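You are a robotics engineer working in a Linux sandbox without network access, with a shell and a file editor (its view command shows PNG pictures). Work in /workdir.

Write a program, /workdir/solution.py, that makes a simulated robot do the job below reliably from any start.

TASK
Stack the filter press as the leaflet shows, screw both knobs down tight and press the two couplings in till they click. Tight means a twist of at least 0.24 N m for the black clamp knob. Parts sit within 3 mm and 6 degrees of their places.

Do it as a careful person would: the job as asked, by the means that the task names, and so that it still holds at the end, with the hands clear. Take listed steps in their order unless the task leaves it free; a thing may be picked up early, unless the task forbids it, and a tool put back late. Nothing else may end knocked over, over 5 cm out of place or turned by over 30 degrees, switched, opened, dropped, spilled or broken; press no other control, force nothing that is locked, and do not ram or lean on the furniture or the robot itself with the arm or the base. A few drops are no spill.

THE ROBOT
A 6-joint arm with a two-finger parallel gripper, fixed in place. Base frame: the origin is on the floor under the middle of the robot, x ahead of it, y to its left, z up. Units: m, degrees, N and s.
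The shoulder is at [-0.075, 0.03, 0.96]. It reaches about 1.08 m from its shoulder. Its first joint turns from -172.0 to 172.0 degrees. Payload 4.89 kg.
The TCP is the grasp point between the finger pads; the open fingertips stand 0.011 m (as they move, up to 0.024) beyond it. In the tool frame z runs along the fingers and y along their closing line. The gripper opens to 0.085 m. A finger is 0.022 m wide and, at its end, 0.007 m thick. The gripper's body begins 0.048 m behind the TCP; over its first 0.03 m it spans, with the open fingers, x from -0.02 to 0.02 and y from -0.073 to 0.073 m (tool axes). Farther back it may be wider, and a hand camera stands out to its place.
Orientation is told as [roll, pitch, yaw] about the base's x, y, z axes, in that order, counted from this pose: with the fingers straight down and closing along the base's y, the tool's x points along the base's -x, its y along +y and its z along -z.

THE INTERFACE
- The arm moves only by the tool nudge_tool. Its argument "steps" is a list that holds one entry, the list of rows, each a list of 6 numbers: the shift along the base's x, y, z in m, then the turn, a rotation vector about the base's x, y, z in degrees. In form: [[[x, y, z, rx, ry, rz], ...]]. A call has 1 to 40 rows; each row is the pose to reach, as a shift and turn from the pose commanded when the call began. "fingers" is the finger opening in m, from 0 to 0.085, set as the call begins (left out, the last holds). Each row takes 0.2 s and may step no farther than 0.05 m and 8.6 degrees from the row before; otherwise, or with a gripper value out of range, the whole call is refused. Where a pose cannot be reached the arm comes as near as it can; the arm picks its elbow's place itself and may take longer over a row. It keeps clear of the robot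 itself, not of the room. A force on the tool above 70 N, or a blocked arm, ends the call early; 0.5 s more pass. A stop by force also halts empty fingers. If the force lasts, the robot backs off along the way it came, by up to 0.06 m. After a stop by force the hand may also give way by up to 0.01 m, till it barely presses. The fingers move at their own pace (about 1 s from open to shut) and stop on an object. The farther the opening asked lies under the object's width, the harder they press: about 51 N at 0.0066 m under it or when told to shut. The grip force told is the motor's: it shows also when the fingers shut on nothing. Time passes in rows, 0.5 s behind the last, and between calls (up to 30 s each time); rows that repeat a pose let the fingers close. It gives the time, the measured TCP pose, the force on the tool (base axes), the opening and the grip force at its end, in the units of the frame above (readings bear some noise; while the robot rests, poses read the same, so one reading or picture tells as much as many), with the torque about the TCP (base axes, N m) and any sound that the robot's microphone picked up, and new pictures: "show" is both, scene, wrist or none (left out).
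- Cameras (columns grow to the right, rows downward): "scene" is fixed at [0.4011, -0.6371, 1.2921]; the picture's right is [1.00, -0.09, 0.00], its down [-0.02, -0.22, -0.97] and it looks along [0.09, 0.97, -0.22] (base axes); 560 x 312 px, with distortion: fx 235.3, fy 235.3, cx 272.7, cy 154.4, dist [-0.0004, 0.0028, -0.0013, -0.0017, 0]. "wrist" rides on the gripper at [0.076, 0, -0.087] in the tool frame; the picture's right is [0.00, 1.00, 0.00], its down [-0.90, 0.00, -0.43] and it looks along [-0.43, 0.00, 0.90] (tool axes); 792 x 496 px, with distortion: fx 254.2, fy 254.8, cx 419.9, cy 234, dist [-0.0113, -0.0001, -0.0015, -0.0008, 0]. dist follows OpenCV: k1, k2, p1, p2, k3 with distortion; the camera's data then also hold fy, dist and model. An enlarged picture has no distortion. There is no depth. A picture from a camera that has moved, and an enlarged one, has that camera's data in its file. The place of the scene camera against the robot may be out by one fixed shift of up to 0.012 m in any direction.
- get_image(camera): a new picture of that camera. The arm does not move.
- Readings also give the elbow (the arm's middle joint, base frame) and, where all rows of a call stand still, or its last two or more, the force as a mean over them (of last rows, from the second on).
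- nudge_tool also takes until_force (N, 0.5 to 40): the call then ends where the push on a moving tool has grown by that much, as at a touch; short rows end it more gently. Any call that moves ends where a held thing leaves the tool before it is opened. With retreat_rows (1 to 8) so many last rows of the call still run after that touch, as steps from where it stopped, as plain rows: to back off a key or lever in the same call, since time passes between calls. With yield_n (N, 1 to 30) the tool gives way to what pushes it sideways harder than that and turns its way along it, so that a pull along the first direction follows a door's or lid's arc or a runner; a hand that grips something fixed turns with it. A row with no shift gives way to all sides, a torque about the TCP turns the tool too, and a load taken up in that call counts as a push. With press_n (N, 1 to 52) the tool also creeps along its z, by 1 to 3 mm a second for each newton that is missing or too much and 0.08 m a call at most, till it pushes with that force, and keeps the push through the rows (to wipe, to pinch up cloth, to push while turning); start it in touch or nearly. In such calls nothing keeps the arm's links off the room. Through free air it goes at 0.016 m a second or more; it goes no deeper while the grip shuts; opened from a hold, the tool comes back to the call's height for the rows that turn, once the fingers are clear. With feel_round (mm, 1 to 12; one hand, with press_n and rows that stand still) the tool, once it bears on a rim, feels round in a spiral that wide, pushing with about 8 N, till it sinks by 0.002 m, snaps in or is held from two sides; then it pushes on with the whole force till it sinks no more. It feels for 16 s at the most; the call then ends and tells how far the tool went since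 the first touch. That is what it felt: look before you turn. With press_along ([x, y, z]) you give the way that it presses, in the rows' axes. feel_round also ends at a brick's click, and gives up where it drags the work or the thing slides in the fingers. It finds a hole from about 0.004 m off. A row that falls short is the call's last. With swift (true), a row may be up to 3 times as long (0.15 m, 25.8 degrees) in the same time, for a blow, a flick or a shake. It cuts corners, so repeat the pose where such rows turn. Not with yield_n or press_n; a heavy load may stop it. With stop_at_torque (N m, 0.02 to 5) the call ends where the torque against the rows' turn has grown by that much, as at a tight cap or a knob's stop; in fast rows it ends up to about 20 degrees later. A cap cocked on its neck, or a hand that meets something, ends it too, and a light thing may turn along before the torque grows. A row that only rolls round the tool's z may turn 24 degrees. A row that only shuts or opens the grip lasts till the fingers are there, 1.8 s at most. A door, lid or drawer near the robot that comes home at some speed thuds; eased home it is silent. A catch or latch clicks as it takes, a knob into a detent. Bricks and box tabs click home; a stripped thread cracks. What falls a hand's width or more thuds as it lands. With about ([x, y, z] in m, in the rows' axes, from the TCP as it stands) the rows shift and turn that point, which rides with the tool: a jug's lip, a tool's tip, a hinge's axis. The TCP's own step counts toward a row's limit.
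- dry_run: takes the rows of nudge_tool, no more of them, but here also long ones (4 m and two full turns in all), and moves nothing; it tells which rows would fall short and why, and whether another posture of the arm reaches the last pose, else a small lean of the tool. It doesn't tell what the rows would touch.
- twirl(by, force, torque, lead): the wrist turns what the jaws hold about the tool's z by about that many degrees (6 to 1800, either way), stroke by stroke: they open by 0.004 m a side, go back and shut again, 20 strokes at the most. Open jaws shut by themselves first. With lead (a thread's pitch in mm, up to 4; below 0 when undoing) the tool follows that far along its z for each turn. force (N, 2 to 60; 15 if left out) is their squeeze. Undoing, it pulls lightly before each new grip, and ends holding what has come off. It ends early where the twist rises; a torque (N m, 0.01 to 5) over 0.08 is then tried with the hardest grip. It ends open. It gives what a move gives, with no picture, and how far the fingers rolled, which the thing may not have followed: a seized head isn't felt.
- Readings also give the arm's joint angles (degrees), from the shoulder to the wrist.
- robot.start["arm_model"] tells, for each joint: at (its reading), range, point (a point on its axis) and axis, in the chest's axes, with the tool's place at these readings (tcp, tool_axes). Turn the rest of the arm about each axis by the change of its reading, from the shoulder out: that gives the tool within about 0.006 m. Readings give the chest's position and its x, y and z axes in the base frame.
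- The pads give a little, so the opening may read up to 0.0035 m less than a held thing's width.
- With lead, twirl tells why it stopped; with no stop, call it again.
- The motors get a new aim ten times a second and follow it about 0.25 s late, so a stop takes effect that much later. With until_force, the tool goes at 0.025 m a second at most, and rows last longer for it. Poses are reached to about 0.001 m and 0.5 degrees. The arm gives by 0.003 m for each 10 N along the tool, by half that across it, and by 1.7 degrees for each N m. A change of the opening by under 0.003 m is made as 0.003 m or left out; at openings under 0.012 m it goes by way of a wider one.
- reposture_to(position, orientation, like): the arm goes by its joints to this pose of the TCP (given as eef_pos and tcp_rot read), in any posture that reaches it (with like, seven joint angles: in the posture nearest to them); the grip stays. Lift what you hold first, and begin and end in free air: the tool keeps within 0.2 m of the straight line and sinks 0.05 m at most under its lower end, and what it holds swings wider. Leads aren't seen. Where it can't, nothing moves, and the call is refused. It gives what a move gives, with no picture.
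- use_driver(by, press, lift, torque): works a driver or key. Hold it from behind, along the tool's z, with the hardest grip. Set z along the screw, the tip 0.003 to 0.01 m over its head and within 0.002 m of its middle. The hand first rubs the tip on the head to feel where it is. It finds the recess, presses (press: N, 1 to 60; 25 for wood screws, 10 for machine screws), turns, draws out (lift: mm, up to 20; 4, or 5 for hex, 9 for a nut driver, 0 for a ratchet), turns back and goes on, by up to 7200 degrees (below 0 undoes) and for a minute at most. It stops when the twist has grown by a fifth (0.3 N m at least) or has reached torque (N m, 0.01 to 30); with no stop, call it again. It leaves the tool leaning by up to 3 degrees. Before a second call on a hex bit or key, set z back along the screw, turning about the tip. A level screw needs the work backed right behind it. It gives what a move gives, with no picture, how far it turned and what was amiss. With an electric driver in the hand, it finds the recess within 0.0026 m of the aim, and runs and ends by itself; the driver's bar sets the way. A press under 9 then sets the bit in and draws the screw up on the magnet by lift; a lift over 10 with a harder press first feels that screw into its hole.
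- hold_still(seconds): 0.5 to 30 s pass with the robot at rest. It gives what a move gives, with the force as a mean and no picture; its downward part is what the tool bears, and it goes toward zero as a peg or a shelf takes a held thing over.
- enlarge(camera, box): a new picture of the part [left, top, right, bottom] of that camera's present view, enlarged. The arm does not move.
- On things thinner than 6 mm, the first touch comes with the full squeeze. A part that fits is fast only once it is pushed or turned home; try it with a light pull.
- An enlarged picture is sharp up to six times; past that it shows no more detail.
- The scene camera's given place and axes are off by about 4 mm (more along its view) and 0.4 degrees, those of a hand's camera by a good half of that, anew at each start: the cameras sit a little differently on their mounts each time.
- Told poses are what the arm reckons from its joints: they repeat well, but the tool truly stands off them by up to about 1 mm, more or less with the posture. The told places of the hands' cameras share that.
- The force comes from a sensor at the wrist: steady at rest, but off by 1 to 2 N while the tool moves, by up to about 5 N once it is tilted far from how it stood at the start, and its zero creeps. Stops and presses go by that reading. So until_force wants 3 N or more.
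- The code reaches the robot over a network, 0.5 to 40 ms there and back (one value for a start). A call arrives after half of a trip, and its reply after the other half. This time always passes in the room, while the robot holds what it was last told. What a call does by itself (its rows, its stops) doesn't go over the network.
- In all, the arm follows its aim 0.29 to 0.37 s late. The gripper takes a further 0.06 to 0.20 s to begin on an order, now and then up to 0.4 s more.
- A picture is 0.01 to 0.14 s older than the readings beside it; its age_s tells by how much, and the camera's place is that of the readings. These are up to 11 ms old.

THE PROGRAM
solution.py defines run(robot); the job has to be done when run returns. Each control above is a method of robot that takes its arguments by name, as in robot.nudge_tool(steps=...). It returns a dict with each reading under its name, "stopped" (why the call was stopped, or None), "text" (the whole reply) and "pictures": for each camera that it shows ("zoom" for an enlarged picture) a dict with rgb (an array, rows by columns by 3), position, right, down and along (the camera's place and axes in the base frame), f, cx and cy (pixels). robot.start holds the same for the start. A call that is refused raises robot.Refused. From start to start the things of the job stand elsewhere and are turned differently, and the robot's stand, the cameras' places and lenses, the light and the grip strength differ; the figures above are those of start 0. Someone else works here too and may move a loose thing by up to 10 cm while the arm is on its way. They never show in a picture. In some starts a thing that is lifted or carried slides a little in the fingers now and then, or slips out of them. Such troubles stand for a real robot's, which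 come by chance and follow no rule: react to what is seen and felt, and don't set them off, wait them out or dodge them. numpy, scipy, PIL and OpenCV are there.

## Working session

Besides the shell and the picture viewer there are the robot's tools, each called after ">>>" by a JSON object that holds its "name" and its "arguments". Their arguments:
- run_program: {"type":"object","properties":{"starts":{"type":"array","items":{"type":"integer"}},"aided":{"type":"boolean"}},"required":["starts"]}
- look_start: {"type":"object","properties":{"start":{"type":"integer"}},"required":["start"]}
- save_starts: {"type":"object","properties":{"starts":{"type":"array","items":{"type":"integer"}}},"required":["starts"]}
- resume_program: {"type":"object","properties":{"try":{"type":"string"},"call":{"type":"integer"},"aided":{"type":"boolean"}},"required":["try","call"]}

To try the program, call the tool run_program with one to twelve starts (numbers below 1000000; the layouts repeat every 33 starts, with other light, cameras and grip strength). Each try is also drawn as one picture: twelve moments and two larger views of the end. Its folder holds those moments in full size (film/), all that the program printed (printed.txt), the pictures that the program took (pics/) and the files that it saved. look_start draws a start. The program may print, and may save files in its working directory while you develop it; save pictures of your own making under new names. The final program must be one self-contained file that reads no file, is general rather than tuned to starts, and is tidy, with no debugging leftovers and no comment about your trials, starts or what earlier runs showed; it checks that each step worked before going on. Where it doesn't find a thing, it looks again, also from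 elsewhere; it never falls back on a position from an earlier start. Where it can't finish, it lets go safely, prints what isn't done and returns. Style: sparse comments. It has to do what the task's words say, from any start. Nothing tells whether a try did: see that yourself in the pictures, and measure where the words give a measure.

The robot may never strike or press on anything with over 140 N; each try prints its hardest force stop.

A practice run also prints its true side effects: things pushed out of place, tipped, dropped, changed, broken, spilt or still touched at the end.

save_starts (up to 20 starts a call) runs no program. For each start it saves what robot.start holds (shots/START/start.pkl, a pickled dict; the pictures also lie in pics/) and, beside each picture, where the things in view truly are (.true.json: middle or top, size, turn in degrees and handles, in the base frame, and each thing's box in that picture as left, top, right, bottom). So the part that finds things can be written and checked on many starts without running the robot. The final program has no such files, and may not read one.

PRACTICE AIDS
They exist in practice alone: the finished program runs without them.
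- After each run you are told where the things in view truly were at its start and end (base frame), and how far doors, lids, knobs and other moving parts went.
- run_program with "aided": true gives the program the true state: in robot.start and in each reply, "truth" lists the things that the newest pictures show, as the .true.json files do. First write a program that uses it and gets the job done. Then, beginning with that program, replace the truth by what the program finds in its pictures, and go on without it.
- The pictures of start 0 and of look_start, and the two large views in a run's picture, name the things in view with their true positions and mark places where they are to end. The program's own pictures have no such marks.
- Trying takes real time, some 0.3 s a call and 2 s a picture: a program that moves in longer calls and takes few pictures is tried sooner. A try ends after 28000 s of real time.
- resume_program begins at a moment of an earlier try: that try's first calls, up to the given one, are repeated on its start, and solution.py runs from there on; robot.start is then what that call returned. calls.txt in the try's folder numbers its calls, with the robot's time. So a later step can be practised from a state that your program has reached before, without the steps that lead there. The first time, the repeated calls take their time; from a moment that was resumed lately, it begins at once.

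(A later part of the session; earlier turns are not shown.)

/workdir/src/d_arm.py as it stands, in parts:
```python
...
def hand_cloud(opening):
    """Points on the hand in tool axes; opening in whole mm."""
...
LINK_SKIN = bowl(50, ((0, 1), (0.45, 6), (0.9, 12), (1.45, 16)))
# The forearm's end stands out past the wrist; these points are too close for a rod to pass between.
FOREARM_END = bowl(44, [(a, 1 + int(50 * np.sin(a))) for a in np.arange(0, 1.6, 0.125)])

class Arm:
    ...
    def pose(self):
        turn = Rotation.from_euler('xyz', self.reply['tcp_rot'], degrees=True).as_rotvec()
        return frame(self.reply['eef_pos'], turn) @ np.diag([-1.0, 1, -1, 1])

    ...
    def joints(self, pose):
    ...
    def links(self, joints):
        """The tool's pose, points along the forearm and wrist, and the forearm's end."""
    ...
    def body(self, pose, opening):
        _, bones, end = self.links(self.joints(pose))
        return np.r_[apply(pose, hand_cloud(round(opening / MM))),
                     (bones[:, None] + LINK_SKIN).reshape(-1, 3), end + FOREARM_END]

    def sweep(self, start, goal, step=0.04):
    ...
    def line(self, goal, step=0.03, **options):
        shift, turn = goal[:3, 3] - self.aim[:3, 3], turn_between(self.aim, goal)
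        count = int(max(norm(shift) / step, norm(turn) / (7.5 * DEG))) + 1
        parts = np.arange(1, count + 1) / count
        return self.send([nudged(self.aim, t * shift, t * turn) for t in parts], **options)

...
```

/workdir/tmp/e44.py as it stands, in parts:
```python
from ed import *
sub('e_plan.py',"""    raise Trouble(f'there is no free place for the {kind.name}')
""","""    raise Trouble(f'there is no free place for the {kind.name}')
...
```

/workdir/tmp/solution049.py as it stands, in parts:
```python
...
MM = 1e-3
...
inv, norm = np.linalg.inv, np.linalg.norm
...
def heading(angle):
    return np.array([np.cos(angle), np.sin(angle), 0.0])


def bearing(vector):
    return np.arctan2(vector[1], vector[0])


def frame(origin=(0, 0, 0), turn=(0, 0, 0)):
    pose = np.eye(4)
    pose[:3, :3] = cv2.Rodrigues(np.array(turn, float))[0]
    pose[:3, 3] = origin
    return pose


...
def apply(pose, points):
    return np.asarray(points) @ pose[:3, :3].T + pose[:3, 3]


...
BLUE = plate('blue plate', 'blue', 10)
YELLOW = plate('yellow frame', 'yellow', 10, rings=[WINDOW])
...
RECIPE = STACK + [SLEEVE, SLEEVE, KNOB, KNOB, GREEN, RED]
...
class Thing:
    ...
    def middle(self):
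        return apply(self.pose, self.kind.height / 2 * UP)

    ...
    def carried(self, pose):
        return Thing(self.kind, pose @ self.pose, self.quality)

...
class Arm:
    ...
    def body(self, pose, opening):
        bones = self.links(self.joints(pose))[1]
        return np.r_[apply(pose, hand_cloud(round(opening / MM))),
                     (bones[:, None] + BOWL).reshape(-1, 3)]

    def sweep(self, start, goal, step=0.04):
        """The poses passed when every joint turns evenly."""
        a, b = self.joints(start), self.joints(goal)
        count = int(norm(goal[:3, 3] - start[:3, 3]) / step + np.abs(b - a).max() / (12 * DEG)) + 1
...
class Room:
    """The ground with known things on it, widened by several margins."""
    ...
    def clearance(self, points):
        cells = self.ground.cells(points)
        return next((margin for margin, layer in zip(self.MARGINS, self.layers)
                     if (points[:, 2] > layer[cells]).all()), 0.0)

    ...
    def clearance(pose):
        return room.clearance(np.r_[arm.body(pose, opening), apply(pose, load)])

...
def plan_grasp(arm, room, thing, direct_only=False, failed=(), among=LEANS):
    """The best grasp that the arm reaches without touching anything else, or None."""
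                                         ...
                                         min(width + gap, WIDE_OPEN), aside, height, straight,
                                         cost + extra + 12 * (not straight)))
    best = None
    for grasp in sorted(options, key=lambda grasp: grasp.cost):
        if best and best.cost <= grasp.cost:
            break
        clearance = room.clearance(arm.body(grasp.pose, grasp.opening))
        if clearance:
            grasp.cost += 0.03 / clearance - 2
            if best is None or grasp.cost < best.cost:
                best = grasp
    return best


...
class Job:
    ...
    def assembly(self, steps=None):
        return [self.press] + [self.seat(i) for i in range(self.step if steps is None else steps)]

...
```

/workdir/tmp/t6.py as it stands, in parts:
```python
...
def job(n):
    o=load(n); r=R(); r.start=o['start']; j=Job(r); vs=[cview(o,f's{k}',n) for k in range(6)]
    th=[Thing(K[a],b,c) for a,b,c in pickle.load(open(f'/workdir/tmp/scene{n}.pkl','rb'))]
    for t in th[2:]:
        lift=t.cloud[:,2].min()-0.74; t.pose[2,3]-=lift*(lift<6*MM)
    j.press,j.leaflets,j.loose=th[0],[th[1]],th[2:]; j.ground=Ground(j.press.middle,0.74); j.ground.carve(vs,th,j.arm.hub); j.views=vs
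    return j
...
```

```bash
cd /workdir; export OMP_NUM_THREADS=1; cd src; python3 - <<'EOF'
def sub(f,a,b):
    s=open(f).read(); assert s.count(a)==1,a; open(f,'w').write(s.replace(a,b))
sub('d_arm.py',"""        _, bones, end = self.links(self.joints(pose))
        return np.r_[apply(pose, hand_cloud(round(opening / MM))),
                     (bones[:, None] + LINK_SKIN).reshape(-1, 3), end + FOREARM_END]
""","""        bones = self.links(self.joints(pose))[1]
        return np.r_[apply(pose, hand_cloud(round(opening / MM))),
                     (bones[:, None] + LINK_SKIN).reshape(-1, 3)]

    def forearm_end(self, pose):
        return self.links(self.joints(pose))[2] + FOREARM_END
""")
sub('e_plan.py',"""            grasp.cost += 0.03 / clearance - 2
""","""            grasp.cost += 0.03 / clearance - 2
            grasp.cost += 20 * (room.clearance(arm.forearm_end(grasp.pose)) < 2 * MM)
""")
EOF
cd ..; diff -r tmp/src049 src; cd tmp; cat > t94.py <<'EOF'
import sys, json
from t6 import *
O={}; exec(open('/workdir/tmp/solution049.py').read(),O)
G=Arm.body.__globals__; NEW=G['FOREARM_END']
def use(new): G['FOREARM_END']=NEW if new else NEW[:0]
for n in map(int,sys.argv[1:]):
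    j=job(n); rods=apply(j.press.pose,np.array([[0,.045,.154],[0,-.045,.154]])); rng=np.random.default_rng(n)
    for t in [t for t in j.loose if norm(t.middle-j.press.middle)<0.2 and (t.middle-j.press.middle)@heading(bearing(j.press.middle))>0.03 or norm(t.middle[:2])>1.1]:
        room=Room(j.ground,j.assembly(RECIPE.index(t.kind)+(6 if t.kind in (BLUE,YELLOW) else 0))+j.leaflets)
        for i in range(4):
            u=t.carried(frame(np.r_[rng.normal(0,0.0015,2)*(i>0),0])); line=[]
            for new in (0,1):
                use(new); g=plan_grasp(j.arm,room,u)
                line.append(g and f"cost {g.cost:.1f} lean {np.degrees(np.arccos(-g.pose[2,2])):.0f} end-rod {norm(rods-j.arm.links(j.arm.joints(g.pose))[2],axis=1).min()*1e3:.0f}")
            if line[0]!=line[1]: print(n,t.kind.name,line,flush=True)
EOF
(timeout 80 python3 t94.py 13 27 20 > t91a.txt 2>&1 & timeout 80 python3 t94.py 11 1 31 > t91b.txt 2>&1; wait); cat t91a.txt t91b.txt; cd ..; ./build.sh; python3 tmp/unused.py 2>&1 | tail -3; awk 'length>110' solution.py | wc -l; python3 -c "import solution" && echo ok; cp solution.py tmp/solution054.py
```

```text
diff -r tmp/src049/d_arm.py src/d_arm.py
26,27c26,32
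< BOWL = np.vstack([spots(circle(50 * np.sin(a), corners=n), -50 * np.cos(a))
<                   for a, n in ((0, 1), (0.45, 6), (0.9, 12), (1.45, 16))])
---
> def bowl(radius, rings):
>     return np.vstack([spots(circle(radius * np.sin(a), corners=n), -radius * np.cos(a)) for a, n in rings])
> 
> 
> LINK_SKIN = bowl(50, ((0, 1), (0.45, 6), (0.9, 12), (1.45, 16)))
> # The forearm's end stands out past the wrist; these points are too close for a rod to pass between.
> FOREARM_END = bowl(44, [(a, 1 + int(50 * np.sin(a))) for a in np.arange(0, 1.6, 0.125)])
87c92
<         """The tool's pose and points along the forearm and wrist."""
---
>         """The tool's pose, points along the forearm and wrist, and the forearm's end."""
100c105
<         return pose, np.vstack([np.linspace(*span) for span in spans])
---
>         return pose, np.vstack([np.linspace(*span) for span in spans]), first + 0.03 * fore
105c110,113
<                      (bones[:, None] + BOWL).reshape(-1, 3)]
---
>                      (bones[:, None] + LINK_SKIN).reshape(-1, 3)]
> 
>     def forearm_end(self, pose):
>         return self.links(self.joints(pose))[2] + FOREARM_END
diff -r tmp/src049/e_plan.py src/e_plan.py
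248a249
>             grasp.cost += 20 * (room.clearance(arm.forearm_end(grasp.pose)) < 2 * MM)
13 blue plate ['cost 22.6 lean 30 end-rod 43', 'cost 24.4 lean 26 end-rod 57']
11 knob ['cost 25.6 lean 49 end-rod 412', 'cost 45.6 lean 49 end-rod 412']
11 knob ['cost 25.6 lean 49 end-rod 411', 'cost 45.6 lean 49 end-rod 411']
11 knob ['cost 25.6 lean 49 end-rod 413', 'cost 45.6 lean 49 end-rod 413']
once: ['run']
undefined: set()
0
ok
```

```bash
cd /workdir; rm -rf tmp/src054; cp -r src tmp/src054; cmp solution.py tmp/solution054.py && echo same
```

```text
same
```

>>> {"name": "run_program", "arguments": {"starts": [79,81,82,83,84,85,86,93,97,100,110,112]}}

```text
start 79: the program ran to its end; ended at 1219 s after 598 calls; force stops 0; side effects: none; picture: runs/054_start79/film.png
truly, at the start (base frame, m): blue drain plate middle [0.374, 0.597, 0.745], turned 15.0 degrees; white filter pad middle [0.676, 0.377, 0.756], turned -45.0 degrees; yellow spacer frame middle [0.178, 0.726, 0.745], turned 133.0 degrees; blue drain plate middle [0.271, 0.491, 0.745], turned 109.0 degrees; black filter pad middle [0.74, 0.44, 0.756], turned -45.0 degrees; yellow spacer frame middle [0.272, 0.839, 0.745], turned -86.0 degrees; blue drain plate middle [0.596, 0.657, 0.745], turned 136.0 degrees; brown filter pad middle [0.612, 0.314, 0.756], turned -45.0 degrees; yellow spacer frame middle [0.477, 0.832, 0.745], turned -150.0 degrees; steel head plate middle [0.581, 0.154, 0.747], turned 24.0 degrees; white sleeve middle [0.665, 0.084, 0.751], turned 146.0 degrees; white sleeve middle [0.654, 0.225, 0.751], turned -66.0 degrees; black clamp knob middle [0.885, 0.358, 0.75], turned 170.0 degrees; black clamp knob middle [0.467, 0.308, 0.75], turned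 -79.0 degrees; red inlet coupling middle [0.51, 0.367, 0.748], turned 58.0 degrees; green outlet coupling middle [0.374, 0.736, 0.748], turned 46.0 degrees
truly, at the end (base frame, m): blue drain plate middle [0.554, 0.539, 0.781], turned -45.0 degrees; white filter pad middle [0.554, 0.539, 0.788], turned -45.0 degrees; yellow spacer frame middle [0.554, 0.54, 0.819], turned -45.0 degrees; blue drain plate middle [0.554, 0.539, 0.805], turned -45.0 degrees; black filter pad middle [0.554, 0.539, 0.812], turned -45.0 degrees; yellow spacer frame middle [0.554, 0.54, 0.795], turned 135.0 degrees; blue drain plate middle [0.554, 0.539, 0.829], turned -45.0 degrees; brown filter pad middle [0.554, 0.539, 0.836], turned -45.0 degrees; yellow spacer frame middle [0.554, 0.54, 0.843], turned 135.0 degrees; steel head plate middle [0.554, 0.54, 0.855], turned -45.0 degrees; white sleeve middle [0.523, 0.572, 0.872], turned -160.0 degrees; white sleeve middle [0.585, 0.508, 0.873], turned -38.0 degrees; black clamp knob middle [0.586, 0.508, 0.894], turned 169.0 degrees; black clamp knob middle [0.522, 0.571, 0.894], turned -136.0 degrees; red inlet coupling middle [0.554, 0.54, 0.873], turned -149.0 degrees; green outlet coupling middle [0.511, 0.497, 0.783], turned -150.0 degrees
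The filter press is assembled.

start 81: the program ran to its end; ended at 1168 s after 583 calls; force stops 0; side effects: none; picture: runs/054_start81/film.png
truly, at the start (base frame, m): blue drain plate middle [0.347, 0.388, 0.745], turned -26.0 degrees; white filter pad middle [0.68, 0.287, 0.756], turned -43.0 degrees; yellow spacer frame middle [0.218, 0.44, 0.745], turned -123.0 degrees; blue drain plate middle [0.385, 0.521, 0.745], turned -32.0 degrees; black filter pad middle [0.741, 0.353, 0.756], turned -43.0 degrees; yellow spacer frame middle [0.277, 0.675, 0.745], turned 129.0 degrees; blue drain plate middle [0.489, 0.594, 0.745], turned -29.0 degrees; brown filter pad middle [0.618, 0.221, 0.756], turned -43.0 degrees; yellow spacer frame middle [0.376, 0.819, 0.745], turned 8.0 degrees; steel head plate middle [0.689, 0.107, 0.747], turned -167.0 degrees; white sleeve middle [0.893, 0.258, 0.751], turned 123.0 degrees; black clamp knob middle [0.464, 0.256, 0.75], turned 80.0 degrees; black clamp knob middle [0.69, 0.473, 0.75], turned -90.0 degrees; red inlet coupling middle [0.558, 0.281, 0.748], turned 138.0 degrees; green outlet coupling middle [0.453, 0.337, 0.748], turned -153.0 degrees; filter press base middle [0.58, 0.425, 0.817], turned -45.0 degrees
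truly, at the end (base frame, m): blue drain plate middle [0.589, 0.433, 0.781], turned -44.0 degrees; white filter pad middle [0.589, 0.433, 0.788], turned -45.0 degrees; yellow spacer frame middle [0.589, 0.434, 0.795], turned 135.0 degrees; blue drain plate middle [0.59, 0.433, 0.829], turned -45.0 degrees; yellow spacer frame middle [0.589, 0.434, 0.843], turned -45.0 degrees; blue drain plate middle [0.589, 0.433, 0.805], turned -45.0 degrees; brown filter pad middle [0.589, 0.433, 0.836], turned -45.0 degrees; yellow spacer frame middle [0.589, 0.433, 0.819], turned -45.0 degrees; steel head plate middle [0.589, 0.434, 0.855], turned 135.0 degrees; white sleeve middle [0.558, 0.465, 0.873], turned 156.0 degrees; white sleeve middle [0.621, 0.401, 0.872], turned -79.0 degrees; black clamp knob middle [0.557, 0.465, 0.894], turned 78.0 degrees; black clamp knob middle [0.621, 0.402, 0.894], turned -179.0 degrees; red inlet coupling middle [0.589, 0.434, 0.873], turned -149.0 degrees; green outlet coupling middle [0.547, 0.391, 0.783], turned -150.0 degrees; filter press base middle [0.58, 0.425, 0.817], turned -45.0 degrees
The filter press is assembled.

start 82: the program ran to its end; ended at 1270 s after 614 calls; force stops 0; side effects: none; picture: runs/054_start82/film.png
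truly, at the start (base frame, m): blue drain plate middle [0.458, 0.479, 0.745], turned -42.0 degrees; white filter pad middle [0.796, 0.281, 0.756], turned -48.0 degrees; yellow spacer frame middle [0.356, 0.582, 0.745], turned -42.0 degrees; blue drain plate middle [0.578, 0.587, 0.745], turned -70.0 degrees; black filter pad middle [0.863, 0.341, 0.756], turned -48.0 degrees; yellow spacer frame middle [0.418, 0.647, 0.745], turned -44.0 degrees; blue drain plate middle [0.487, 0.71, 0.745], turned 148.0 degrees; brown filter pad middle [0.729, 0.222, 0.756], turned -48.0 degrees; yellow spacer frame middle [0.378, 0.297, 0.745], turned -153.0 degrees; steel head plate middle [0.789, 0.061, 0.747], turned 68.0 degrees; black clamp knob middle [0.855, 0.17, 0.75], turned -132.0 degrees; black clamp knob middle [0.945, 0.26, 0.75], turned 88.0 degrees; red inlet coupling middle [0.496, 0.549, 0.748], turned 48.0 degrees; green outlet coupling middle [0.635, 0.224, 0.748], turned 80.0 degrees
truly, at the end (base frame, m): blue drain plate middle [0.66, 0.433, 0.805], turned -46.0 degrees; white filter pad middle [0.659, 0.433, 0.788], turned -45.0 degrees; yellow spacer frame middle [0.66, 0.433, 0.843], turned 136.0 degrees; blue drain plate middle [0.66, 0.434, 0.781], turned 135.0 degrees; yellow spacer frame middle [0.66, 0.433, 0.819], turned 135.0 degrees; blue drain plate middle [0.66, 0.433, 0.829], turned 135.0 degrees; brown filter pad middle [0.66, 0.434, 0.836], turned -45.0 degrees; yellow spacer frame middle [0.66, 0.433, 0.795], turned 135.0 degrees; steel head plate middle [0.66, 0.434, 0.855], turned -45.0 degrees; white sleeve middle [0.628, 0.465, 0.872], turned 122.0 degrees; white sleeve middle [0.692, 0.402, 0.873], turned 101.0 degrees; black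 clamp knob middle [0.628, 0.465, 0.894], turned -167.0 degrees; black clamp knob middle [0.692, 0.402, 0.894], turned 105.0 degrees; red inlet coupling middle [0.66, 0.434, 0.873], turned -152.0 degrees; green outlet coupling middle [0.618, 0.391, 0.783], turned -150.0 degrees; filter press base middle [0.651, 0.425, 0.817], turned -45.0 degrees
The filter press is assembled.

start 83: the program ran to its end; ended at 1481 s after 702 calls; force stops 0; side effects: none; picture: runs/054_start83/film.png
truly, at the start (base frame, m): blue drain plate middle [0.825, -0.356, 0.745], turned -67.0 degrees; white filter pad middle [0.365, -0.568, 0.756], turned -127.0 degrees; yellow spacer frame middle [0.736, -0.237, 0.745], turned 76.0 degrees; blue drain plate middle [0.696, -0.363, 0.745], turned 137.0 degrees; black filter pad middle [0.437, -0.622, 0.756], turned -127.0 degrees; yellow spacer frame middle [0.46, -0.127, 0.745], turned -135.0 degrees; blue drain plate middle [0.549, -0.245, 0.745], turned -149.0 degrees; brown filter pad middle [0.293, -0.514, 0.756], turned -127.0 degrees; yellow spacer frame middle [0.99, -0.359, 0.745], turned -25.0 degrees; steel head plate middle [0.303, -0.703, 0.747], turned -116.0 degrees; white sleeve middle [0.418, -0.747, 0.751], turned 51.0 degrees; white sleeve middle [0.202, -0.547, 0.751], turned 66.0 degrees; black clamp knob middle [0.38, -0.809, 0.75], turned 131.0 degrees; black clamp knob middle [0.459, -0.791, 0.75], turned 69.0 degrees; red inlet coupling middle [0.61, -0.558, 0.748], turned -150.0 degrees; green outlet coupling middle [0.274, -0.397, 0.748], turned 158.0 degrees
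truly, at the end (base frame, m): blue drain plate middle [0.539, -0.482, 0.805], turned -135.0 degrees; white filter pad middle [0.539, -0.483, 0.788], turned -136.0 degrees; yellow spacer frame middle [0.539, -0.483, 0.819], turned -135.0 degrees; blue drain plate middle [0.54, -0.483, 0.781], turned 45.0 degrees; yellow spacer frame middle [0.54, -0.483, 0.795], turned 45.0 degrees; blue drain plate middle [0.54, -0.483, 0.829], turned 45.0 degrees; brown filter pad middle [0.54, -0.483, 0.836], turned -135.0 degrees; yellow spacer frame middle [0.54, -0.483, 0.843], turned -135.0 degrees; steel head plate middle [0.54, -0.483, 0.855], turned -135.0 degrees; white sleeve middle [0.571, -0.451, 0.872], turned 79.0 degrees; white sleeve middle [0.508, -0.515, 0.873], turned 112.0 degrees; black clamp knob middle [0.571, -0.451, 0.894], turned 71.0 degrees; black clamp knob middle [0.508, -0.515, 0.894], turned 108.0 degrees; red inlet coupling middle [0.54, -0.483, 0.873], turned 120.0 degrees; green outlet coupling middle [0.497, -0.44, 0.783], turned 120.0 degrees; filter press base middle [0.531, -0.474, 0.817], turned -135.0 degrees
Trouble: stopped in row 8: the held thing left the tool; the commanded pose is now the measured one
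Trouble: stopped in row 12: the held thing left the tool; the commanded pose is now the measured one
Trouble: stopped in row 10: the held thing left the tool; the commanded pose is now the measured one
The filter press is assembled.

start 84: the program ran to its end; ended at 1286 s after 633 calls; force stops 0; side effects: none; picture: runs/054_start84/film.png
truly, at the start (base frame, m): blue drain plate middle [0.543, 0.062, 0.745], turned 67.0 degrees; white filter pad middle [0.722, -0.295, 0.756], turned -93.0 degrees; yellow spacer frame middle [0.533, 0.269, 0.745], turned -115.0 degrees; blue drain plate middle [0.499, -0.119, 0.745], turned -80.0 degrees; black filter pad middle [0.812, -0.3, 0.756], turned -93.0 degrees; yellow spacer frame middle [0.704, 0.23, 0.745], turned -109.0 degrees; blue drain plate middle [0.751, 0.061, 0.745], turned 124.0 degrees; brown filter pad middle [0.632, -0.291, 0.756], turned -93.0 degrees; yellow spacer frame middle [0.934, 0.177, 0.745], turned -9.0 degrees; steel head plate middle [0.589, -0.431, 0.747], turned -68.0 degrees; white sleeve middle [0.887, -0.359, 0.751], turned 5.0 degrees; white sleeve middle [0.754, -0.402, 0.751], turned -123.0 degrees; black clamp knob middle [0.817, -0.406, 0.75], turned -87.0 degrees; black clamp knob middle [0.898, -0.495, 0.75], turned 108.0 degrees; red inlet coupling middle [0.518, -0.239, 0.748], turned 172.0 degrees; green outlet coupling middle [0.826, -0.098, 0.748], turned -62.0 degrees
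truly, at the end (base frame, m): blue drain plate middle [0.723, -0.11, 0.805], turned -91.0 degrees; white filter pad middle [0.723, -0.11, 0.788], turned -90.0 degrees; yellow spacer frame middle [0.723, -0.11, 0.795], turned 91.0 degrees; blue drain plate middle [0.723, -0.11, 0.829], turned -90.0 degrees; yellow spacer frame middle [0.723, -0.11, 0.819], turned 90.0 degrees; blue drain plate middle [0.723, -0.11, 0.781], turned 90.0 degrees; brown filter pad middle [0.723, -0.11, 0.836], turned -91.0 degrees; yellow spacer frame middle [0.723, -0.11, 0.843], turned -90.0 degrees; steel head plate middle [0.723, -0.11, 0.855], turned -90.0 degrees; white sleeve middle [0.723, -0.155, 0.873], turned 64.0 degrees; white sleeve middle [0.723, -0.065, 0.873], turned -66.0 degrees; black clamp knob middle [0.723, -0.065, 0.894], turned -97.0 degrees; black clamp knob middle [0.723, -0.155, 0.894], turned 116.0 degrees; red inlet coupling middle [0.723, -0.11, 0.873], turned 165.0 degrees; green outlet coupling middle [0.663, -0.11, 0.783], turned 165.0 degrees; filter press base middle [0.71, -0.11, 0.817], turned -90.0 degrees
Trouble: stopped in row 7: the held thing left the tool; the commanded pose is now the measured one
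The filter press is assembled.

start 85: the program ran to its end; ended at 2074 s after 1017 calls; force stops 0; side effects: none; picture: runs/054_start85/film.png
truly, at the start (base frame, m): blue drain plate middle [0.821, 0.082, 0.745], turned -173.0 degrees; white filter pad middle [0.866, -0.287, 0.756], turned -85.0 degrees; yellow spacer frame middle [0.619, -0.039, 0.745], turned 106.0 degrees; blue drain plate middle [0.662, 0.252, 0.745], turned 82.0 degrees; black filter pad middle [0.955, -0.279, 0.756], turned -85.0 degrees; yellow spacer frame middle [0.791, 0.261, 0.745], turned -151.0 degrees; blue drain plate middle [0.931, 0.054, 0.745], turned -83.0 degrees; brown filter pad middle [0.776, -0.295, 0.756], turned -85.0 degrees; yellow spacer frame middle [0.986, 0.187, 0.745], turned -19.0 degrees; steel head plate middle [0.629, -0.446, 0.747], turned 163.0 degrees; white sleeve middle [1.021, -0.421, 0.751], turned 103.0 degrees; white sleeve middle [0.849, -0.432, 0.751], turned -105.0 degrees; black clamp knob middle [0.793, -0.425, 0.75], turned 168.0 degrees; black clamp knob middle [0.92, -0.448, 0.75], turned 6.0 degrees; red inlet coupling middle [0.77, -0.189, 0.748], turned -127.0 degrees; green outlet coupling middle [0.68, -0.368, 0.748], turned 80.0 degrees
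truly, at the end (base frame, m): blue drain plate middle [0.873, -0.109, 0.781], turned 90.0 degrees; white filter pad middle [0.873, -0.109, 0.788], turned -90.0 degrees; yellow spacer frame middle [0.873, -0.11, 0.795], turned 90.0 degrees; blue drain plate middle [0.873, -0.11, 0.805], turned -90.0 degrees; black filter pad middle [0.873, -0.11, 0.812], turned 90.0 degrees; yellow spacer frame middle [0.873, -0.11, 0.819], turned 90.0 degrees; blue drain plate middle [0.873, -0.11, 0.829], turned -90.0 degrees; brown filter pad middle [0.874, -0.11, 0.836], turned -90.0 degrees; yellow spacer frame middle [0.873, -0.11, 0.843], turned 90.0 degrees; steel head plate middle [0.873, -0.109, 0.855], turned -90.0 degrees; white sleeve middle [0.873, -0.155, 0.873], turned 67.0 degrees; white sleeve middle [0.873, -0.065, 0.872], turned -64.0 degrees; black clamp knob middle [0.873, -0.065, 0.894], turned 67.0 degrees; black clamp knob middle [0.873, -0.155, 0.894], turned 2.0 degrees; red inlet coupling middle [0.873, -0.109, 0.873], turned 165.0 degrees; green outlet coupling middle [0.813, -0.11, 0.783], turned 165.0 degrees
Trouble: stopped in row 13: the held thing left the tool; the commanded pose is now the measured one
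Trouble: stopped in row 5: the held thing left the tool; the commanded pose is now the measured one
Trouble: stopped in row 7: the held thing left the tool; the commanded pose is now the measured one
Trouble: the blue plate is not where it was
Trouble: the blue plate could not be taken where it lay
Trouble: the blue plate lay face down
Trouble: stopped in row 14: the held thing left the tool; the commanded pose is now the measured one
Trouble: stopped in row 6: the held thing left the tool; the commanded pose is now the measured one
The filter press is assembled.

start 86: the program ran to its end; ended at 1890 s after 923 calls; force stops 1, the hardest at 91 N; side effects: none; picture: runs/054_start86/film.png
truly, at the start (base frame, m): blue drain plate middle [0.437, 0.578, 0.745], turned 135.0 degrees; white filter pad middle [0.795, 0.368, 0.756], turned -38.0 degrees; yellow spacer frame middle [0.287, 0.551, 0.745], turned -99.0 degrees; blue drain plate middle [0.526, 0.612, 0.745], turned -47.0 degrees; black filter pad middle [0.85, 0.439, 0.756], turned -38.0 degrees; yellow spacer frame middle [0.321, 0.722, 0.745], turned 154.0 degrees; blue drain plate middle [0.564, 0.711, 0.745], turned -43.0 degrees; brown filter pad middle [0.74, 0.296, 0.756], turned -38.0 degrees; steel head plate middle [0.636, 0.192, 0.747], turned 73.0 degrees; white sleeve middle [0.89, 0.25, 0.751], turned 48.0 degrees; white sleeve middle [0.678, 0.099, 0.751], turned -89.0 degrees; black clamp knob middle [0.794, 0.189, 0.75], turned -48.0 degrees; black clamp knob middle [0.957, 0.347, 0.75], turned -103.0 degrees; red inlet coupling middle [0.445, 0.446, 0.748], turned -129.0 degrees; green outlet coupling middle [0.454, 0.709, 0.748], turned -152.0 degrees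; coupling block middle [0.571, 0.416, 0.749], turned -45.0 degrees
truly, at the end (base frame, m): yellow spacer frame middle [0.66, 0.505, 0.795], turned 135.0 degrees; black filter pad middle [0.659, 0.504, 0.812], turned 135.0 degrees; yellow spacer frame middle [0.66, 0.504, 0.819], turned 135.0 degrees; blue drain plate middle [0.66, 0.504, 0.781], turned -45.0 degrees; brown filter pad middle [0.659, 0.505, 0.836], turned -45.0 degrees; steel head plate middle [0.66, 0.504, 0.855], turned -45.0 degrees; white sleeve middle [0.628, 0.536, 0.873], turned 88.0 degrees; white sleeve middle [0.692, 0.473, 0.873], turned 157.0 degrees; black clamp knob middle [0.628, 0.536, 0.894], turned -55.0 degrees; black clamp knob middle [0.692, 0.472, 0.894], turned -96.0 degrees; red inlet coupling middle [0.66, 0.504, 0.873], turned -150.0 degrees; green outlet coupling middle [0.617, 0.462, 0.783], turned -147.0 degrees; filter press base middle [0.651, 0.495, 0.817], turned -45.0 degrees; coupling block middle [0.571, 0.416, 0.749], turned -45.0 degrees; leaflet middle [0.875, 0.642, 0.873], turned -48.0 degrees; pad rest middle [0.795, 0.368, 0.747], turned -38.0 degrees
Trouble: the blue plate is not where it was
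Trouble: stopped in row 5: the held thing left the tool; the commanded pose is now the measured one
Trouble: stopped in row 11: the held thing left the tool; the commanded pose is now the measured one
Trouble: stopped in row 11: the held thing left the tool; the commanded pose is now the measured one
Trouble: the sleeve is out of reach
Trouble: the sleeve cannot be taken well
Trouble: stopped in row 7: the held thing left the tool; the commanded pose is now the measured one
The filter press is assembled.

start 93: the program ran to its end; ended at 1240 s after 619 calls; force stops 1, the hardest at 72 N; side effects: none; picture: runs/054_start93/film.png
truly, at the start (base frame, m): blue drain plate middle [0.387, 0.41, 0.745], turned -138.0 degrees; white filter pad middle [0.746, 0.412, 0.756], turned -40.0 degrees; yellow spacer frame middle [0.26, 0.592, 0.745], turned -68.0 degrees; blue drain plate middle [0.524, 0.903, 0.745], turned 127.0 degrees; black filter pad middle [0.804, 0.481, 0.756], turned -40.0 degrees; yellow spacer frame middle [0.416, 0.695, 0.745], turned 134.0 degrees; blue drain plate middle [0.539, 0.684, 0.745], turned -42.0 degrees; brown filter pad middle [0.688, 0.343, 0.756], turned -40.0 degrees; yellow spacer frame middle [0.432, 0.85, 0.745], turned -60.0 degrees; steel head plate middle [0.538, 0.295, 0.747], turned 29.0 degrees; white sleeve middle [0.757, 0.265, 0.751], turned 174.0 degrees; white sleeve middle [0.693, 0.21, 0.751], turned 28.0 degrees; black clamp knob middle [0.951, 0.51, 0.75], turned -30.0 degrees; black clamp knob middle [0.789, 0.22, 0.75], turned 149.0 degrees; green outlet coupling middle [0.498, 0.408, 0.748], turned -106.0 degrees; coupling block middle [0.536, 0.451, 0.749], turned -45.0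 degrees
truly, at the end (base frame, m): blue drain plate middle [0.624, 0.54, 0.781], turned 135.0 degrees; yellow spacer frame middle [0.625, 0.539, 0.795], turned 135.0 degrees; blue drain plate middle [0.625, 0.539, 0.829], turned -45.0 degrees; black filter pad middle [0.624, 0.539, 0.812], turned -45.0 degrees; yellow spacer frame middle [0.625, 0.539, 0.819], turned -45.0 degrees; blue drain plate middle [0.625, 0.54, 0.805], turned -45.0 degrees; brown filter pad middle [0.624, 0.539, 0.836], turned -45.0 degrees; yellow spacer frame middle [0.624, 0.539, 0.843], turned 135.0 degrees; steel head plate middle [0.624, 0.539, 0.855], turned -45.0 degrees; white sleeve middle [0.656, 0.507, 0.873], turned -114.0 degrees; white sleeve middle [0.592, 0.571, 0.873], turned 64.0 degrees; black clamp knob middle [0.656, 0.508, 0.894], turned -9.0 degrees; black clamp knob middle [0.593, 0.571, 0.894], turned 129.0 degrees; red inlet coupling middle [0.624, 0.539, 0.873], turned -150.0 degrees; green outlet coupling middle [0.582, 0.497, 0.783], turned -149.0 degrees; filter press base middle [0.616, 0.531, 0.817], turned -45.0 degrees
The filter press is assembled.

start 97: the program ran to its end; ended at 1311 s after 647 calls; force stops 0; side effects: none; picture: runs/054_start97/film.png
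truly, at the start (base frame, m): blue drain plate middle [0.244, 0.495, 0.745], turned -62.0 degrees; white filter pad middle [0.685, 0.429, 0.756], turned -43.0 degrees; yellow spacer frame middle [0.293, 0.63, 0.745], turned 25.0 degrees; blue drain plate middle [0.374, 0.555, 0.745], turned 67.0 degrees; black filter pad middle [0.746, 0.495, 0.756], turned -43.0 degrees; yellow spacer frame middle [0.322, 0.784, 0.745], turned -32.0 degrees; blue drain plate middle [0.515, 0.726, 0.745], turned 86.0 degrees; brown filter pad middle [0.624, 0.363, 0.756], turned -43.0 degrees; yellow spacer frame middle [0.389, 0.897, 0.745], turned 111.0 degrees; steel head plate middle [0.794, 0.277, 0.747], turned -51.0 degrees; white sleeve middle [0.806, 0.377, 0.751], turned -146.0 degrees; white sleeve middle [0.517, 0.32, 0.751], turned 61.0 degrees; black clamp knob middle [0.948, 0.481, 0.75], turned 128.0 degrees; black clamp knob middle [0.699, 0.136, 0.75], turned -122.0 degrees; red inlet coupling middle [0.853, 0.492, 0.748], turned 37.0 degrees; green outlet coupling middle [0.669, 0.615, 0.748], turned 108.0 degrees
truly, at the end (base frame, m): blue drain plate middle [0.59, 0.575, 0.829], turned 134.0 degrees; white filter pad middle [0.589, 0.574, 0.788], turned -45.0 degrees; yellow spacer frame middle [0.59, 0.575, 0.795], turned -45.0 degrees; blue drain plate middle [0.589, 0.575, 0.781], turned -45.0 degrees; black filter pad middle [0.589, 0.574, 0.812], turned -45.0 degrees; yellow spacer frame middle [0.59, 0.575, 0.819], turned 135.0 degrees; blue drain plate middle [0.59, 0.575, 0.805], turned -45.0 degrees; brown filter pad middle [0.589, 0.575, 0.836], turned -44.0 degrees; yellow spacer frame middle [0.59, 0.575, 0.843], turned -45.0 degrees;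 steel head plate middle [0.589, 0.575, 0.855], turned -45.0 degrees; white sleeve middle [0.558, 0.607, 0.873], turned -113.0 degrees; white sleeve middle [0.621, 0.543, 0.873], turned 67.0 degrees; black clamp knob middle [0.621, 0.543, 0.894], turned 93.0 degrees; black clamp knob middle [0.557, 0.607, 0.894], turned -145.0 degrees; red inlet coupling middle [0.589, 0.575, 0.873], turned -151.0 degrees; green outlet coupling middle [0.547, 0.532, 0.783], turned -150.0 degrees
Trouble: the yellow frame is not in its place
The filter press is assembled.

start 100: the program ran to its end; ended at 1306 s after 632 calls; force stops 1, the hardest at 127 N; side effects: none; picture: runs/054_start100/film.png
truly, at the start (base frame, m): blue drain plate middle [0.359, 0.601, 0.745], turned -129.0 degrees; white filter pad middle [0.615, 0.367, 0.756], turned -42.0 degrees; yellow spacer frame middle [0.25, 0.677, 0.745], turned -46.0 degrees; blue drain plate middle [0.337, 0.408, 0.745], turned -85.0 degrees; black filter pad middle [0.675, 0.433, 0.756], turned -42.0 degrees; yellow spacer frame middle [0.317, 0.74, 0.745], turned -38.0 degrees; blue drain plate middle [0.423, 0.817, 0.745], turned -146.0 degrees; brown filter pad middle [0.554, 0.3, 0.756], turned -42.0 degrees; yellow spacer frame middle [0.22, 0.843, 0.745], turned -20.0 degrees; steel head plate middle [0.641, 0.172, 0.747], turned 170.0 degrees; white sleeve middle [0.598, 0.649, 0.751], turned 130.0 degrees; white sleeve middle [0.664, 0.604, 0.751], turned -12.0 degrees; black clamp knob middle [0.751, 0.346, 0.75], turned -132.0 degrees; black clamp knob middle [0.933, 0.525, 0.75], turned -83.0 degrees; red inlet coupling middle [0.465, 0.644, 0.748], turned 59.0 degrees; green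 outlet coupling middle [0.399, 0.518, 0.748], turned -35.0 degrees
truly, at the end (base frame, m): blue drain plate middle [0.554, 0.54, 0.781], turned 135.0 degrees; white filter pad middle [0.553, 0.54, 0.788], turned -45.0 degrees; yellow spacer frame middle [0.554, 0.54, 0.819], turned 135.0 degrees; blue drain plate middle [0.554, 0.54, 0.829], turned 135.0 degrees; black filter pad middle [0.554, 0.539, 0.812], turned 135.0 degrees; yellow spacer frame middle [0.554, 0.539, 0.843], turned 135.0 degrees; blue drain plate middle [0.554, 0.54, 0.805], turned 135.0 degrees; brown filter pad middle [0.554, 0.54, 0.836], turned -45.0 degrees; yellow spacer frame middle [0.554, 0.539, 0.795], turned 136.0 degrees; steel head plate middle [0.554, 0.54, 0.855], turned 135.0 degrees; white sleeve middle [0.521, 0.571, 0.872], turned 158.0 degrees; white sleeve middle [0.586, 0.507, 0.873], turned -49.0 degrees; black clamp knob middle [0.522, 0.571, 0.894], turned -151.0 degrees; black clamp knob middle [0.585, 0.508, 0.894], turned -89.0 degrees; red inlet coupling middle [0.554, 0.54, 0.873], turned -149.0 degrees; green outlet coupling middle [0.511, 0.497, 0.783], turned -151.0 degrees
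Trouble: the fingers missed the yellow frame
The filter press is assembled.

start 110: the program ran to its end; ended at 1335 s after 642 calls; force stops 0; side effects: none; picture: runs/054_start110/film.png
truly, at the start (base frame, m): blue drain plate middle [0.461, 0.32, 0.745], turned -180.0 degrees; white filter pad middle [0.714, 0.356, 0.756], turned -47.0 degrees; yellow spacer frame middle [0.318, 0.492, 0.745], turned 132.0 degrees; blue drain plate middle [0.409, 0.626, 0.745], turned 34.0 degrees; black filter pad middle [0.78, 0.417, 0.756], turned -47.0 degrees; yellow spacer frame middle [0.206, 0.77, 0.745], turned 122.0 degrees; blue drain plate middle [0.536, 0.676, 0.745], turned -44.0 degrees; brown filter pad middle [0.648, 0.294, 0.756], turned -47.0 degrees; yellow spacer frame middle [0.388, 0.832, 0.745], turned -146.0 degrees; steel head plate middle [0.831, 0.277, 0.747], turned -3.0 degrees; white sleeve middle [0.66, 0.576, 0.751], turned 107.0 degrees; white sleeve middle [0.934, 0.443, 0.751], turned 13.0 degrees; black clamp knob middle [0.507, 0.161, 0.75], turned -19.0 degrees; black clamp knob middle [1.044, 0.409, 0.75], turned 156.0 degrees; red inlet coupling middle [0.356, 0.55, 0.748], turned 31.0 degrees; green outlet coupling middle [0.413, 0.452, 0.748], turned -35.0 degrees
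truly, at the end (base frame, m): blue drain plate middle [0.589, 0.504, 0.805], turned 134.0 degrees; white filter pad middle [0.589, 0.504, 0.788], turned -46.0 degrees; yellow spacer frame middle [0.589, 0.504, 0.843], turned -45.0 degrees; blue drain plate middle [0.589, 0.505, 0.781], turned -45.0 degrees; yellow spacer frame middle [0.589, 0.504, 0.795], turned -45.0 degrees; blue drain plate middle [0.589, 0.503, 0.829], turned -45.0 degrees; brown filter pad middle [0.59, 0.504, 0.836], turned -45.0 degrees; yellow spacer frame middle [0.589, 0.504, 0.819], turned -45.0 degrees; steel head plate middle [0.59, 0.504, 0.855], turned -45.0 degrees; white sleeve middle [0.557, 0.536, 0.872], turned -115.0 degrees; white sleeve middle [0.621, 0.471, 0.873], turned 20.0 degrees; black clamp knob middle [0.557, 0.536, 0.894], turned -33.0 degrees; black clamp knob middle [0.621, 0.472, 0.894], turned 132.0 degrees; red inlet coupling middle [0.59, 0.504, 0.873], turned -151.0 degrees; green outlet coupling middle [0.547, 0.462, 0.783], turned -151.0 degrees; filter press base middle [0.58, 0.495, 0.817], turned -45.0 degrees
Trouble: stopped in row 13: the held thing left the tool; the commanded pose is now the measured one
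Trouble: stopped in row 9: the held thing left the tool; the commanded pose is now the measured one
The filter press is assembled.

start 112: the program ran to its end; ended at 1244 s after 576 calls; force stops 0; side effects: none; picture: runs/054_start112/film.png
truly, at the start (base frame, m): blue drain plate middle [0.374, 0.597, 0.745], turned 15.0 degrees; white filter pad middle [0.676, 0.377, 0.756], turned -45.0 degrees; yellow spacer frame middle [0.178, 0.726, 0.745], turned 133.0 degrees; blue drain plate middle [0.271, 0.491, 0.745], turned 109.0 degrees; black filter pad middle [0.74, 0.44, 0.756], turned -45.0 degrees; yellow spacer frame middle [0.272, 0.839, 0.745], turned -86.0 degrees; blue drain plate middle [0.596, 0.657, 0.745], turned 136.0 degrees; brown filter pad middle [0.612, 0.314, 0.756], turned -45.0 degrees; yellow spacer frame middle [0.477, 0.832, 0.745], turned -150.0 degrees; steel head plate middle [0.581, 0.154, 0.747], turned 24.0 degrees; white sleeve middle [0.665, 0.084, 0.751], turned 146.0 degrees; black clamp knob middle [0.885, 0.358, 0.75], turned 170.0 degrees; black clamp knob middle [0.467, 0.308, 0.75], turned -79.0 degrees; red inlet coupling middle [0.51, 0.367, 0.748], turned 58.0 degrees; green outlet coupling middle [0.374, 0.736, 0.748], turned 46.0 degrees; coupling block middle [0.465, 0.451, 0.749], turned -45.0 degrees
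truly, at the end (base frame, m): blue drain plate middle [0.553, 0.539, 0.781], turned -45.0 degrees; white filter pad middle [0.554, 0.539, 0.788], turned -45.0 degrees; yellow spacer frame middle [0.554, 0.54, 0.819], turned -45.0 degrees; blue drain plate middle [0.554, 0.539, 0.805], turned -45.0 degrees; black filter pad middle [0.554, 0.539, 0.812], turned -46.0 degrees; yellow spacer frame middle [0.554, 0.539, 0.795], turned 135.0 degrees; blue drain plate middle [0.554, 0.539, 0.829], turned 135.0 degrees; brown filter pad middle [0.554, 0.539, 0.836], turned -45.0 degrees; yellow spacer frame middle [0.554, 0.54, 0.843], turned 135.0 degrees; steel head plate middle [0.554, 0.54, 0.855], turned -45.0 degrees; white sleeve middle [0.522, 0.571, 0.872], turned -162.0 degrees; white sleeve middle [0.585, 0.507, 0.872], turned -36.0 degrees; black clamp knob middle [0.585, 0.508, 0.894], turned 174.0 degrees; black clamp knob middle [0.522, 0.571, 0.894], turned -136.0 degrees; red inlet coupling middle [0.553, 0.54, 0.873], turned -150.0 degrees; green outlet coupling middle [0.511, 0.497, 0.783], turned -150.0 degrees
The filter press is assembled.
```

```bash
cd /workdir; cmp solution.py tmp/solution054.py && echo same; for s in 100 86 93; do echo "== $s"; cat runs/054_start$s/printed.txt; done; grep -c "left the tool" runs/054_start*/printed.txt; awk '{printf "%s:%s:%s ", $1,$2,substr($4,1,3)} END{print ""}' runs/054_start100/calls.txt | tr ' ' '\n' | sed -n 500,632p | tr '\n' ' '; echo; sed -n 473,503p src/f_job.py
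```

```text
same
== 100
Trouble: the fingers missed the yellow frame
The filter press is assembled.
== 86
Trouble: the blue plate is not where it was
Trouble: stopped in row 5: the held thing left the tool; the commanded pose is now the measured one
Trouble: stopped in row 11: the held thing left the tool; the commanded pose is now the measured one
Trouble: stopped in row 11: the held thing left the tool; the commanded pose is now the measured one
Trouble: the sleeve is out of reach
Trouble: the sleeve cannot be taken well
Trouble: stopped in row 7: the held thing left the tool; the commanded pose is now the measured one
The filter press is assembled.
== 93
The filter press is assembled.
runs/054_start100/printed.txt:0
runs/054_start110/printed.txt:2
runs/054_start112/printed.txt:0
runs/054_start79/printed.txt:0
runs/054_start81/printed.txt:0
runs/054_start82/printed.txt:0
runs/054_start83/printed.txt:3
runs/054_start84/printed.txt:1
runs/054_start85/printed.txt:5
runs/054_start86/printed.txt:4
runs/054_start93/printed.txt:0
runs/054_start97/printed.txt:0
500:1130.1:get 501:1130.1:enl 502:1131.6:nud 503:1132.7:nud 504:1134.1:nud 505:1135.3:nud 506:1136.3:nud 507:1137.4:nud 508:1138.4:nud 509:1139.4:nud 510:1140.5:nud 511:1141.5:nud 512:1142.5:nud 513:1143.6:nud 514:1143.6:get 515:1143.6:enl 516:1145.3:nud 517:1146.9:nud 518:1152.2:nud 519:1154.5:nud 520:1154.5:get 521:1154.5:enl 522:1154.6:enl 523:1157.5:nud 524:1160.1:nud 525:1161.3:nud 526:1162.8:nud 527:1163.9:nud 528:1164.9:nud 529:1166.0:nud 530:1167.0:nud 531:1168.0:nud 532:1169.0:nud 533:1170.1:nud 534:1171.1:nud 535:1172.1:nud 536:1173.2:nud 537:1174.2:nud 538:1175.2:nud 539:1176.3:nud 540:1177.3:nud 541:1178.3:nud 542:1179.4:nud 543:1180.4:nud 544:1181.4:nud 545:1182.5:nud 546:1183.5:nud 547:1184.5:nud 548:1185.6:nud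 549:1186.6:nud 550:1187.6:nud 551:1188.6:nud 552:1190.6:nud 553:1193.7:nud 554:1199.2:nud 555:1199.2:get 556:1199.2:enl 557:1200.3:nud 558:1201.3:nud 559:1203.5:nud 560:1205.6:nud 561:1207.6:nud 562:1207.6:get 563:1207.7:enl 564:1213.5:nud 565:1217.3:nud 566:1217.3:get 567:1217.4:enl 568:1219.5:nud 569:1221.3:nud 570:1222.5:nud 571:1224.7:nud 572:1227.6:nud 573:1227.6:get 574:1227.7:enl 575:1228.7:nud 576:1229.8:nud 577:1231.8:nud 578:1233.8:nud 579:1235.9:nud 580:1235.9:get 581:1235.9:enl 582:1240.9:nud 583:1242.5:nud 584:1247.0:nud 585:1247.0:get 586:1247.1:enl 587:1248.6:nud 588:1249.6:nud 589:1251.0:nud 590:1252.3:nud 591:1253.3:nud 592:1254.3:nud 593:1255.4:nud 594:1256.4:nud 595:1257.4:nud 596:1258.5:nud 597:1259.5:nud 598:1260.5:nud 599:1261.6:nud 600:1261.6:get 601:1261.6:enl 602:1263.5:nud 603:1265.1:nud 604:1269.6:nud 605:1271.9:nud 606:1271.9:get 607:1271.9:enl 608:1272.0:enl 609:1276.1:nud 610:1278.7:nud 611:1280.0:nud 612:1281.4:nud 613:1282.4:nud 614:1283.4:nud 615:1284.5:nud 616:1285.5:nud 617:1286.5:nud 618:1287.6:nud 619:1288.6:nud 620:1289.6:nud 621:1290.7:nud 622:1291.7:nud 623:1292.7:nud 624:1293.8:nud 625:1294.8:nud 626:1295.9:nud 627:1297.0:nud 628:1299.2:nud 629:1300.8:nud 630:1302.7:nud 631:1303.7:nud 632:1305.7:nud 
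    def click_in(self, seat):
        """Presses a coupling with the shut fingers; tells how far it then stands out, if it is there."""
        arm = self.arm
        top = apply(seat.pose, (seat.kind.height + fingertip(0)) * UP)
        home = tool_pose(top, bearing(-self.press.pose[:, 0 if seat.kind is GREEN else 1]))
        self.travel(nudged(home, HOVER * UP))
        arm.fingers(0)
        arm.steer(nudged(home, 16 * MM * UP))
        unloaded, height = arm.force, None
        if self.lower(nudged(home, -8 * MM * UP)):
            try:
                self.bear_down(unloaded, 62, lambda: arm.clicked or arm.pose[2, 3] < top[2] + 0.5 * MM)
            except Trouble:
                if not arm.clicked:
                    raise
            height = arm.pose[2, 3] - top[2]
        arm.line(nudged(home, HOVER * UP), 10 * MM)
        return height

    def sight(self, seat):
        """The part as it is seen over its seat, or None."""
        view, kind = self.look(), seat.kind
        zoom = self.arm.zoom(view, np.r_[seat.cloud, seat.cloud + 10 * MM * UP])
        guesses = [Thing(kind, nudged(seat.pose, lift * MM * UP, turn * DEG * UP))
                   for lift, turn in (product((0, 4, 8), (0, 10, 20)) if kind is KNOB else [(0, 0)])]
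        seen = max((fit(guess, [zoom], LEVEL, 3 * MM, self.assembly()) for guess in guesses), key=QUALITY)
        if (seen.quality > kind.match and norm((seen.middle - seat.middle)[:2]) < PLAY
                and coloured_right(seen, [view], self.assembly(), shaded=True)):
            return seen
        return None
```

View /workdir/runs/054_start100/film.png

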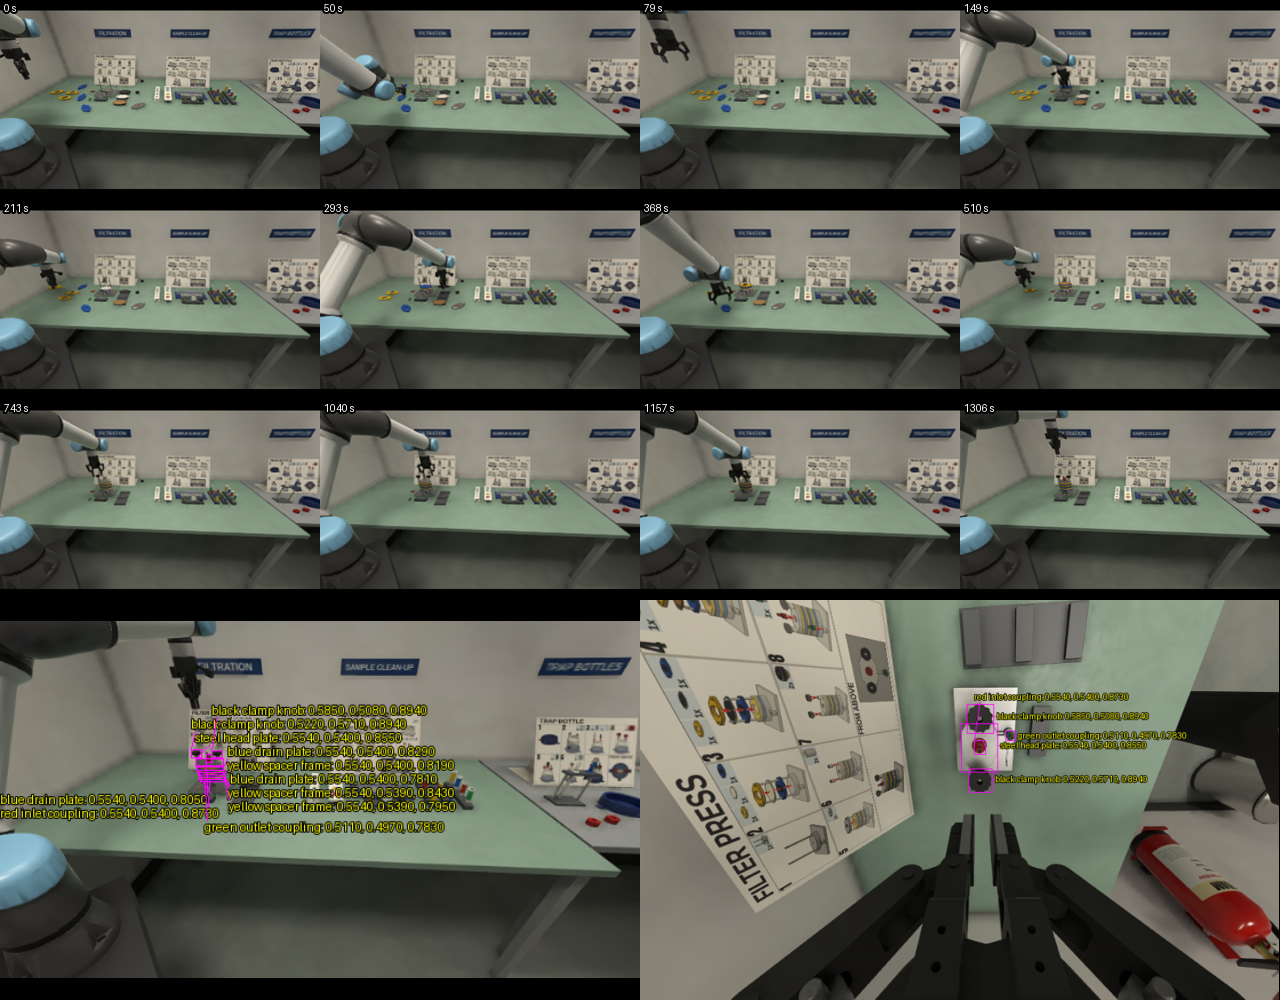

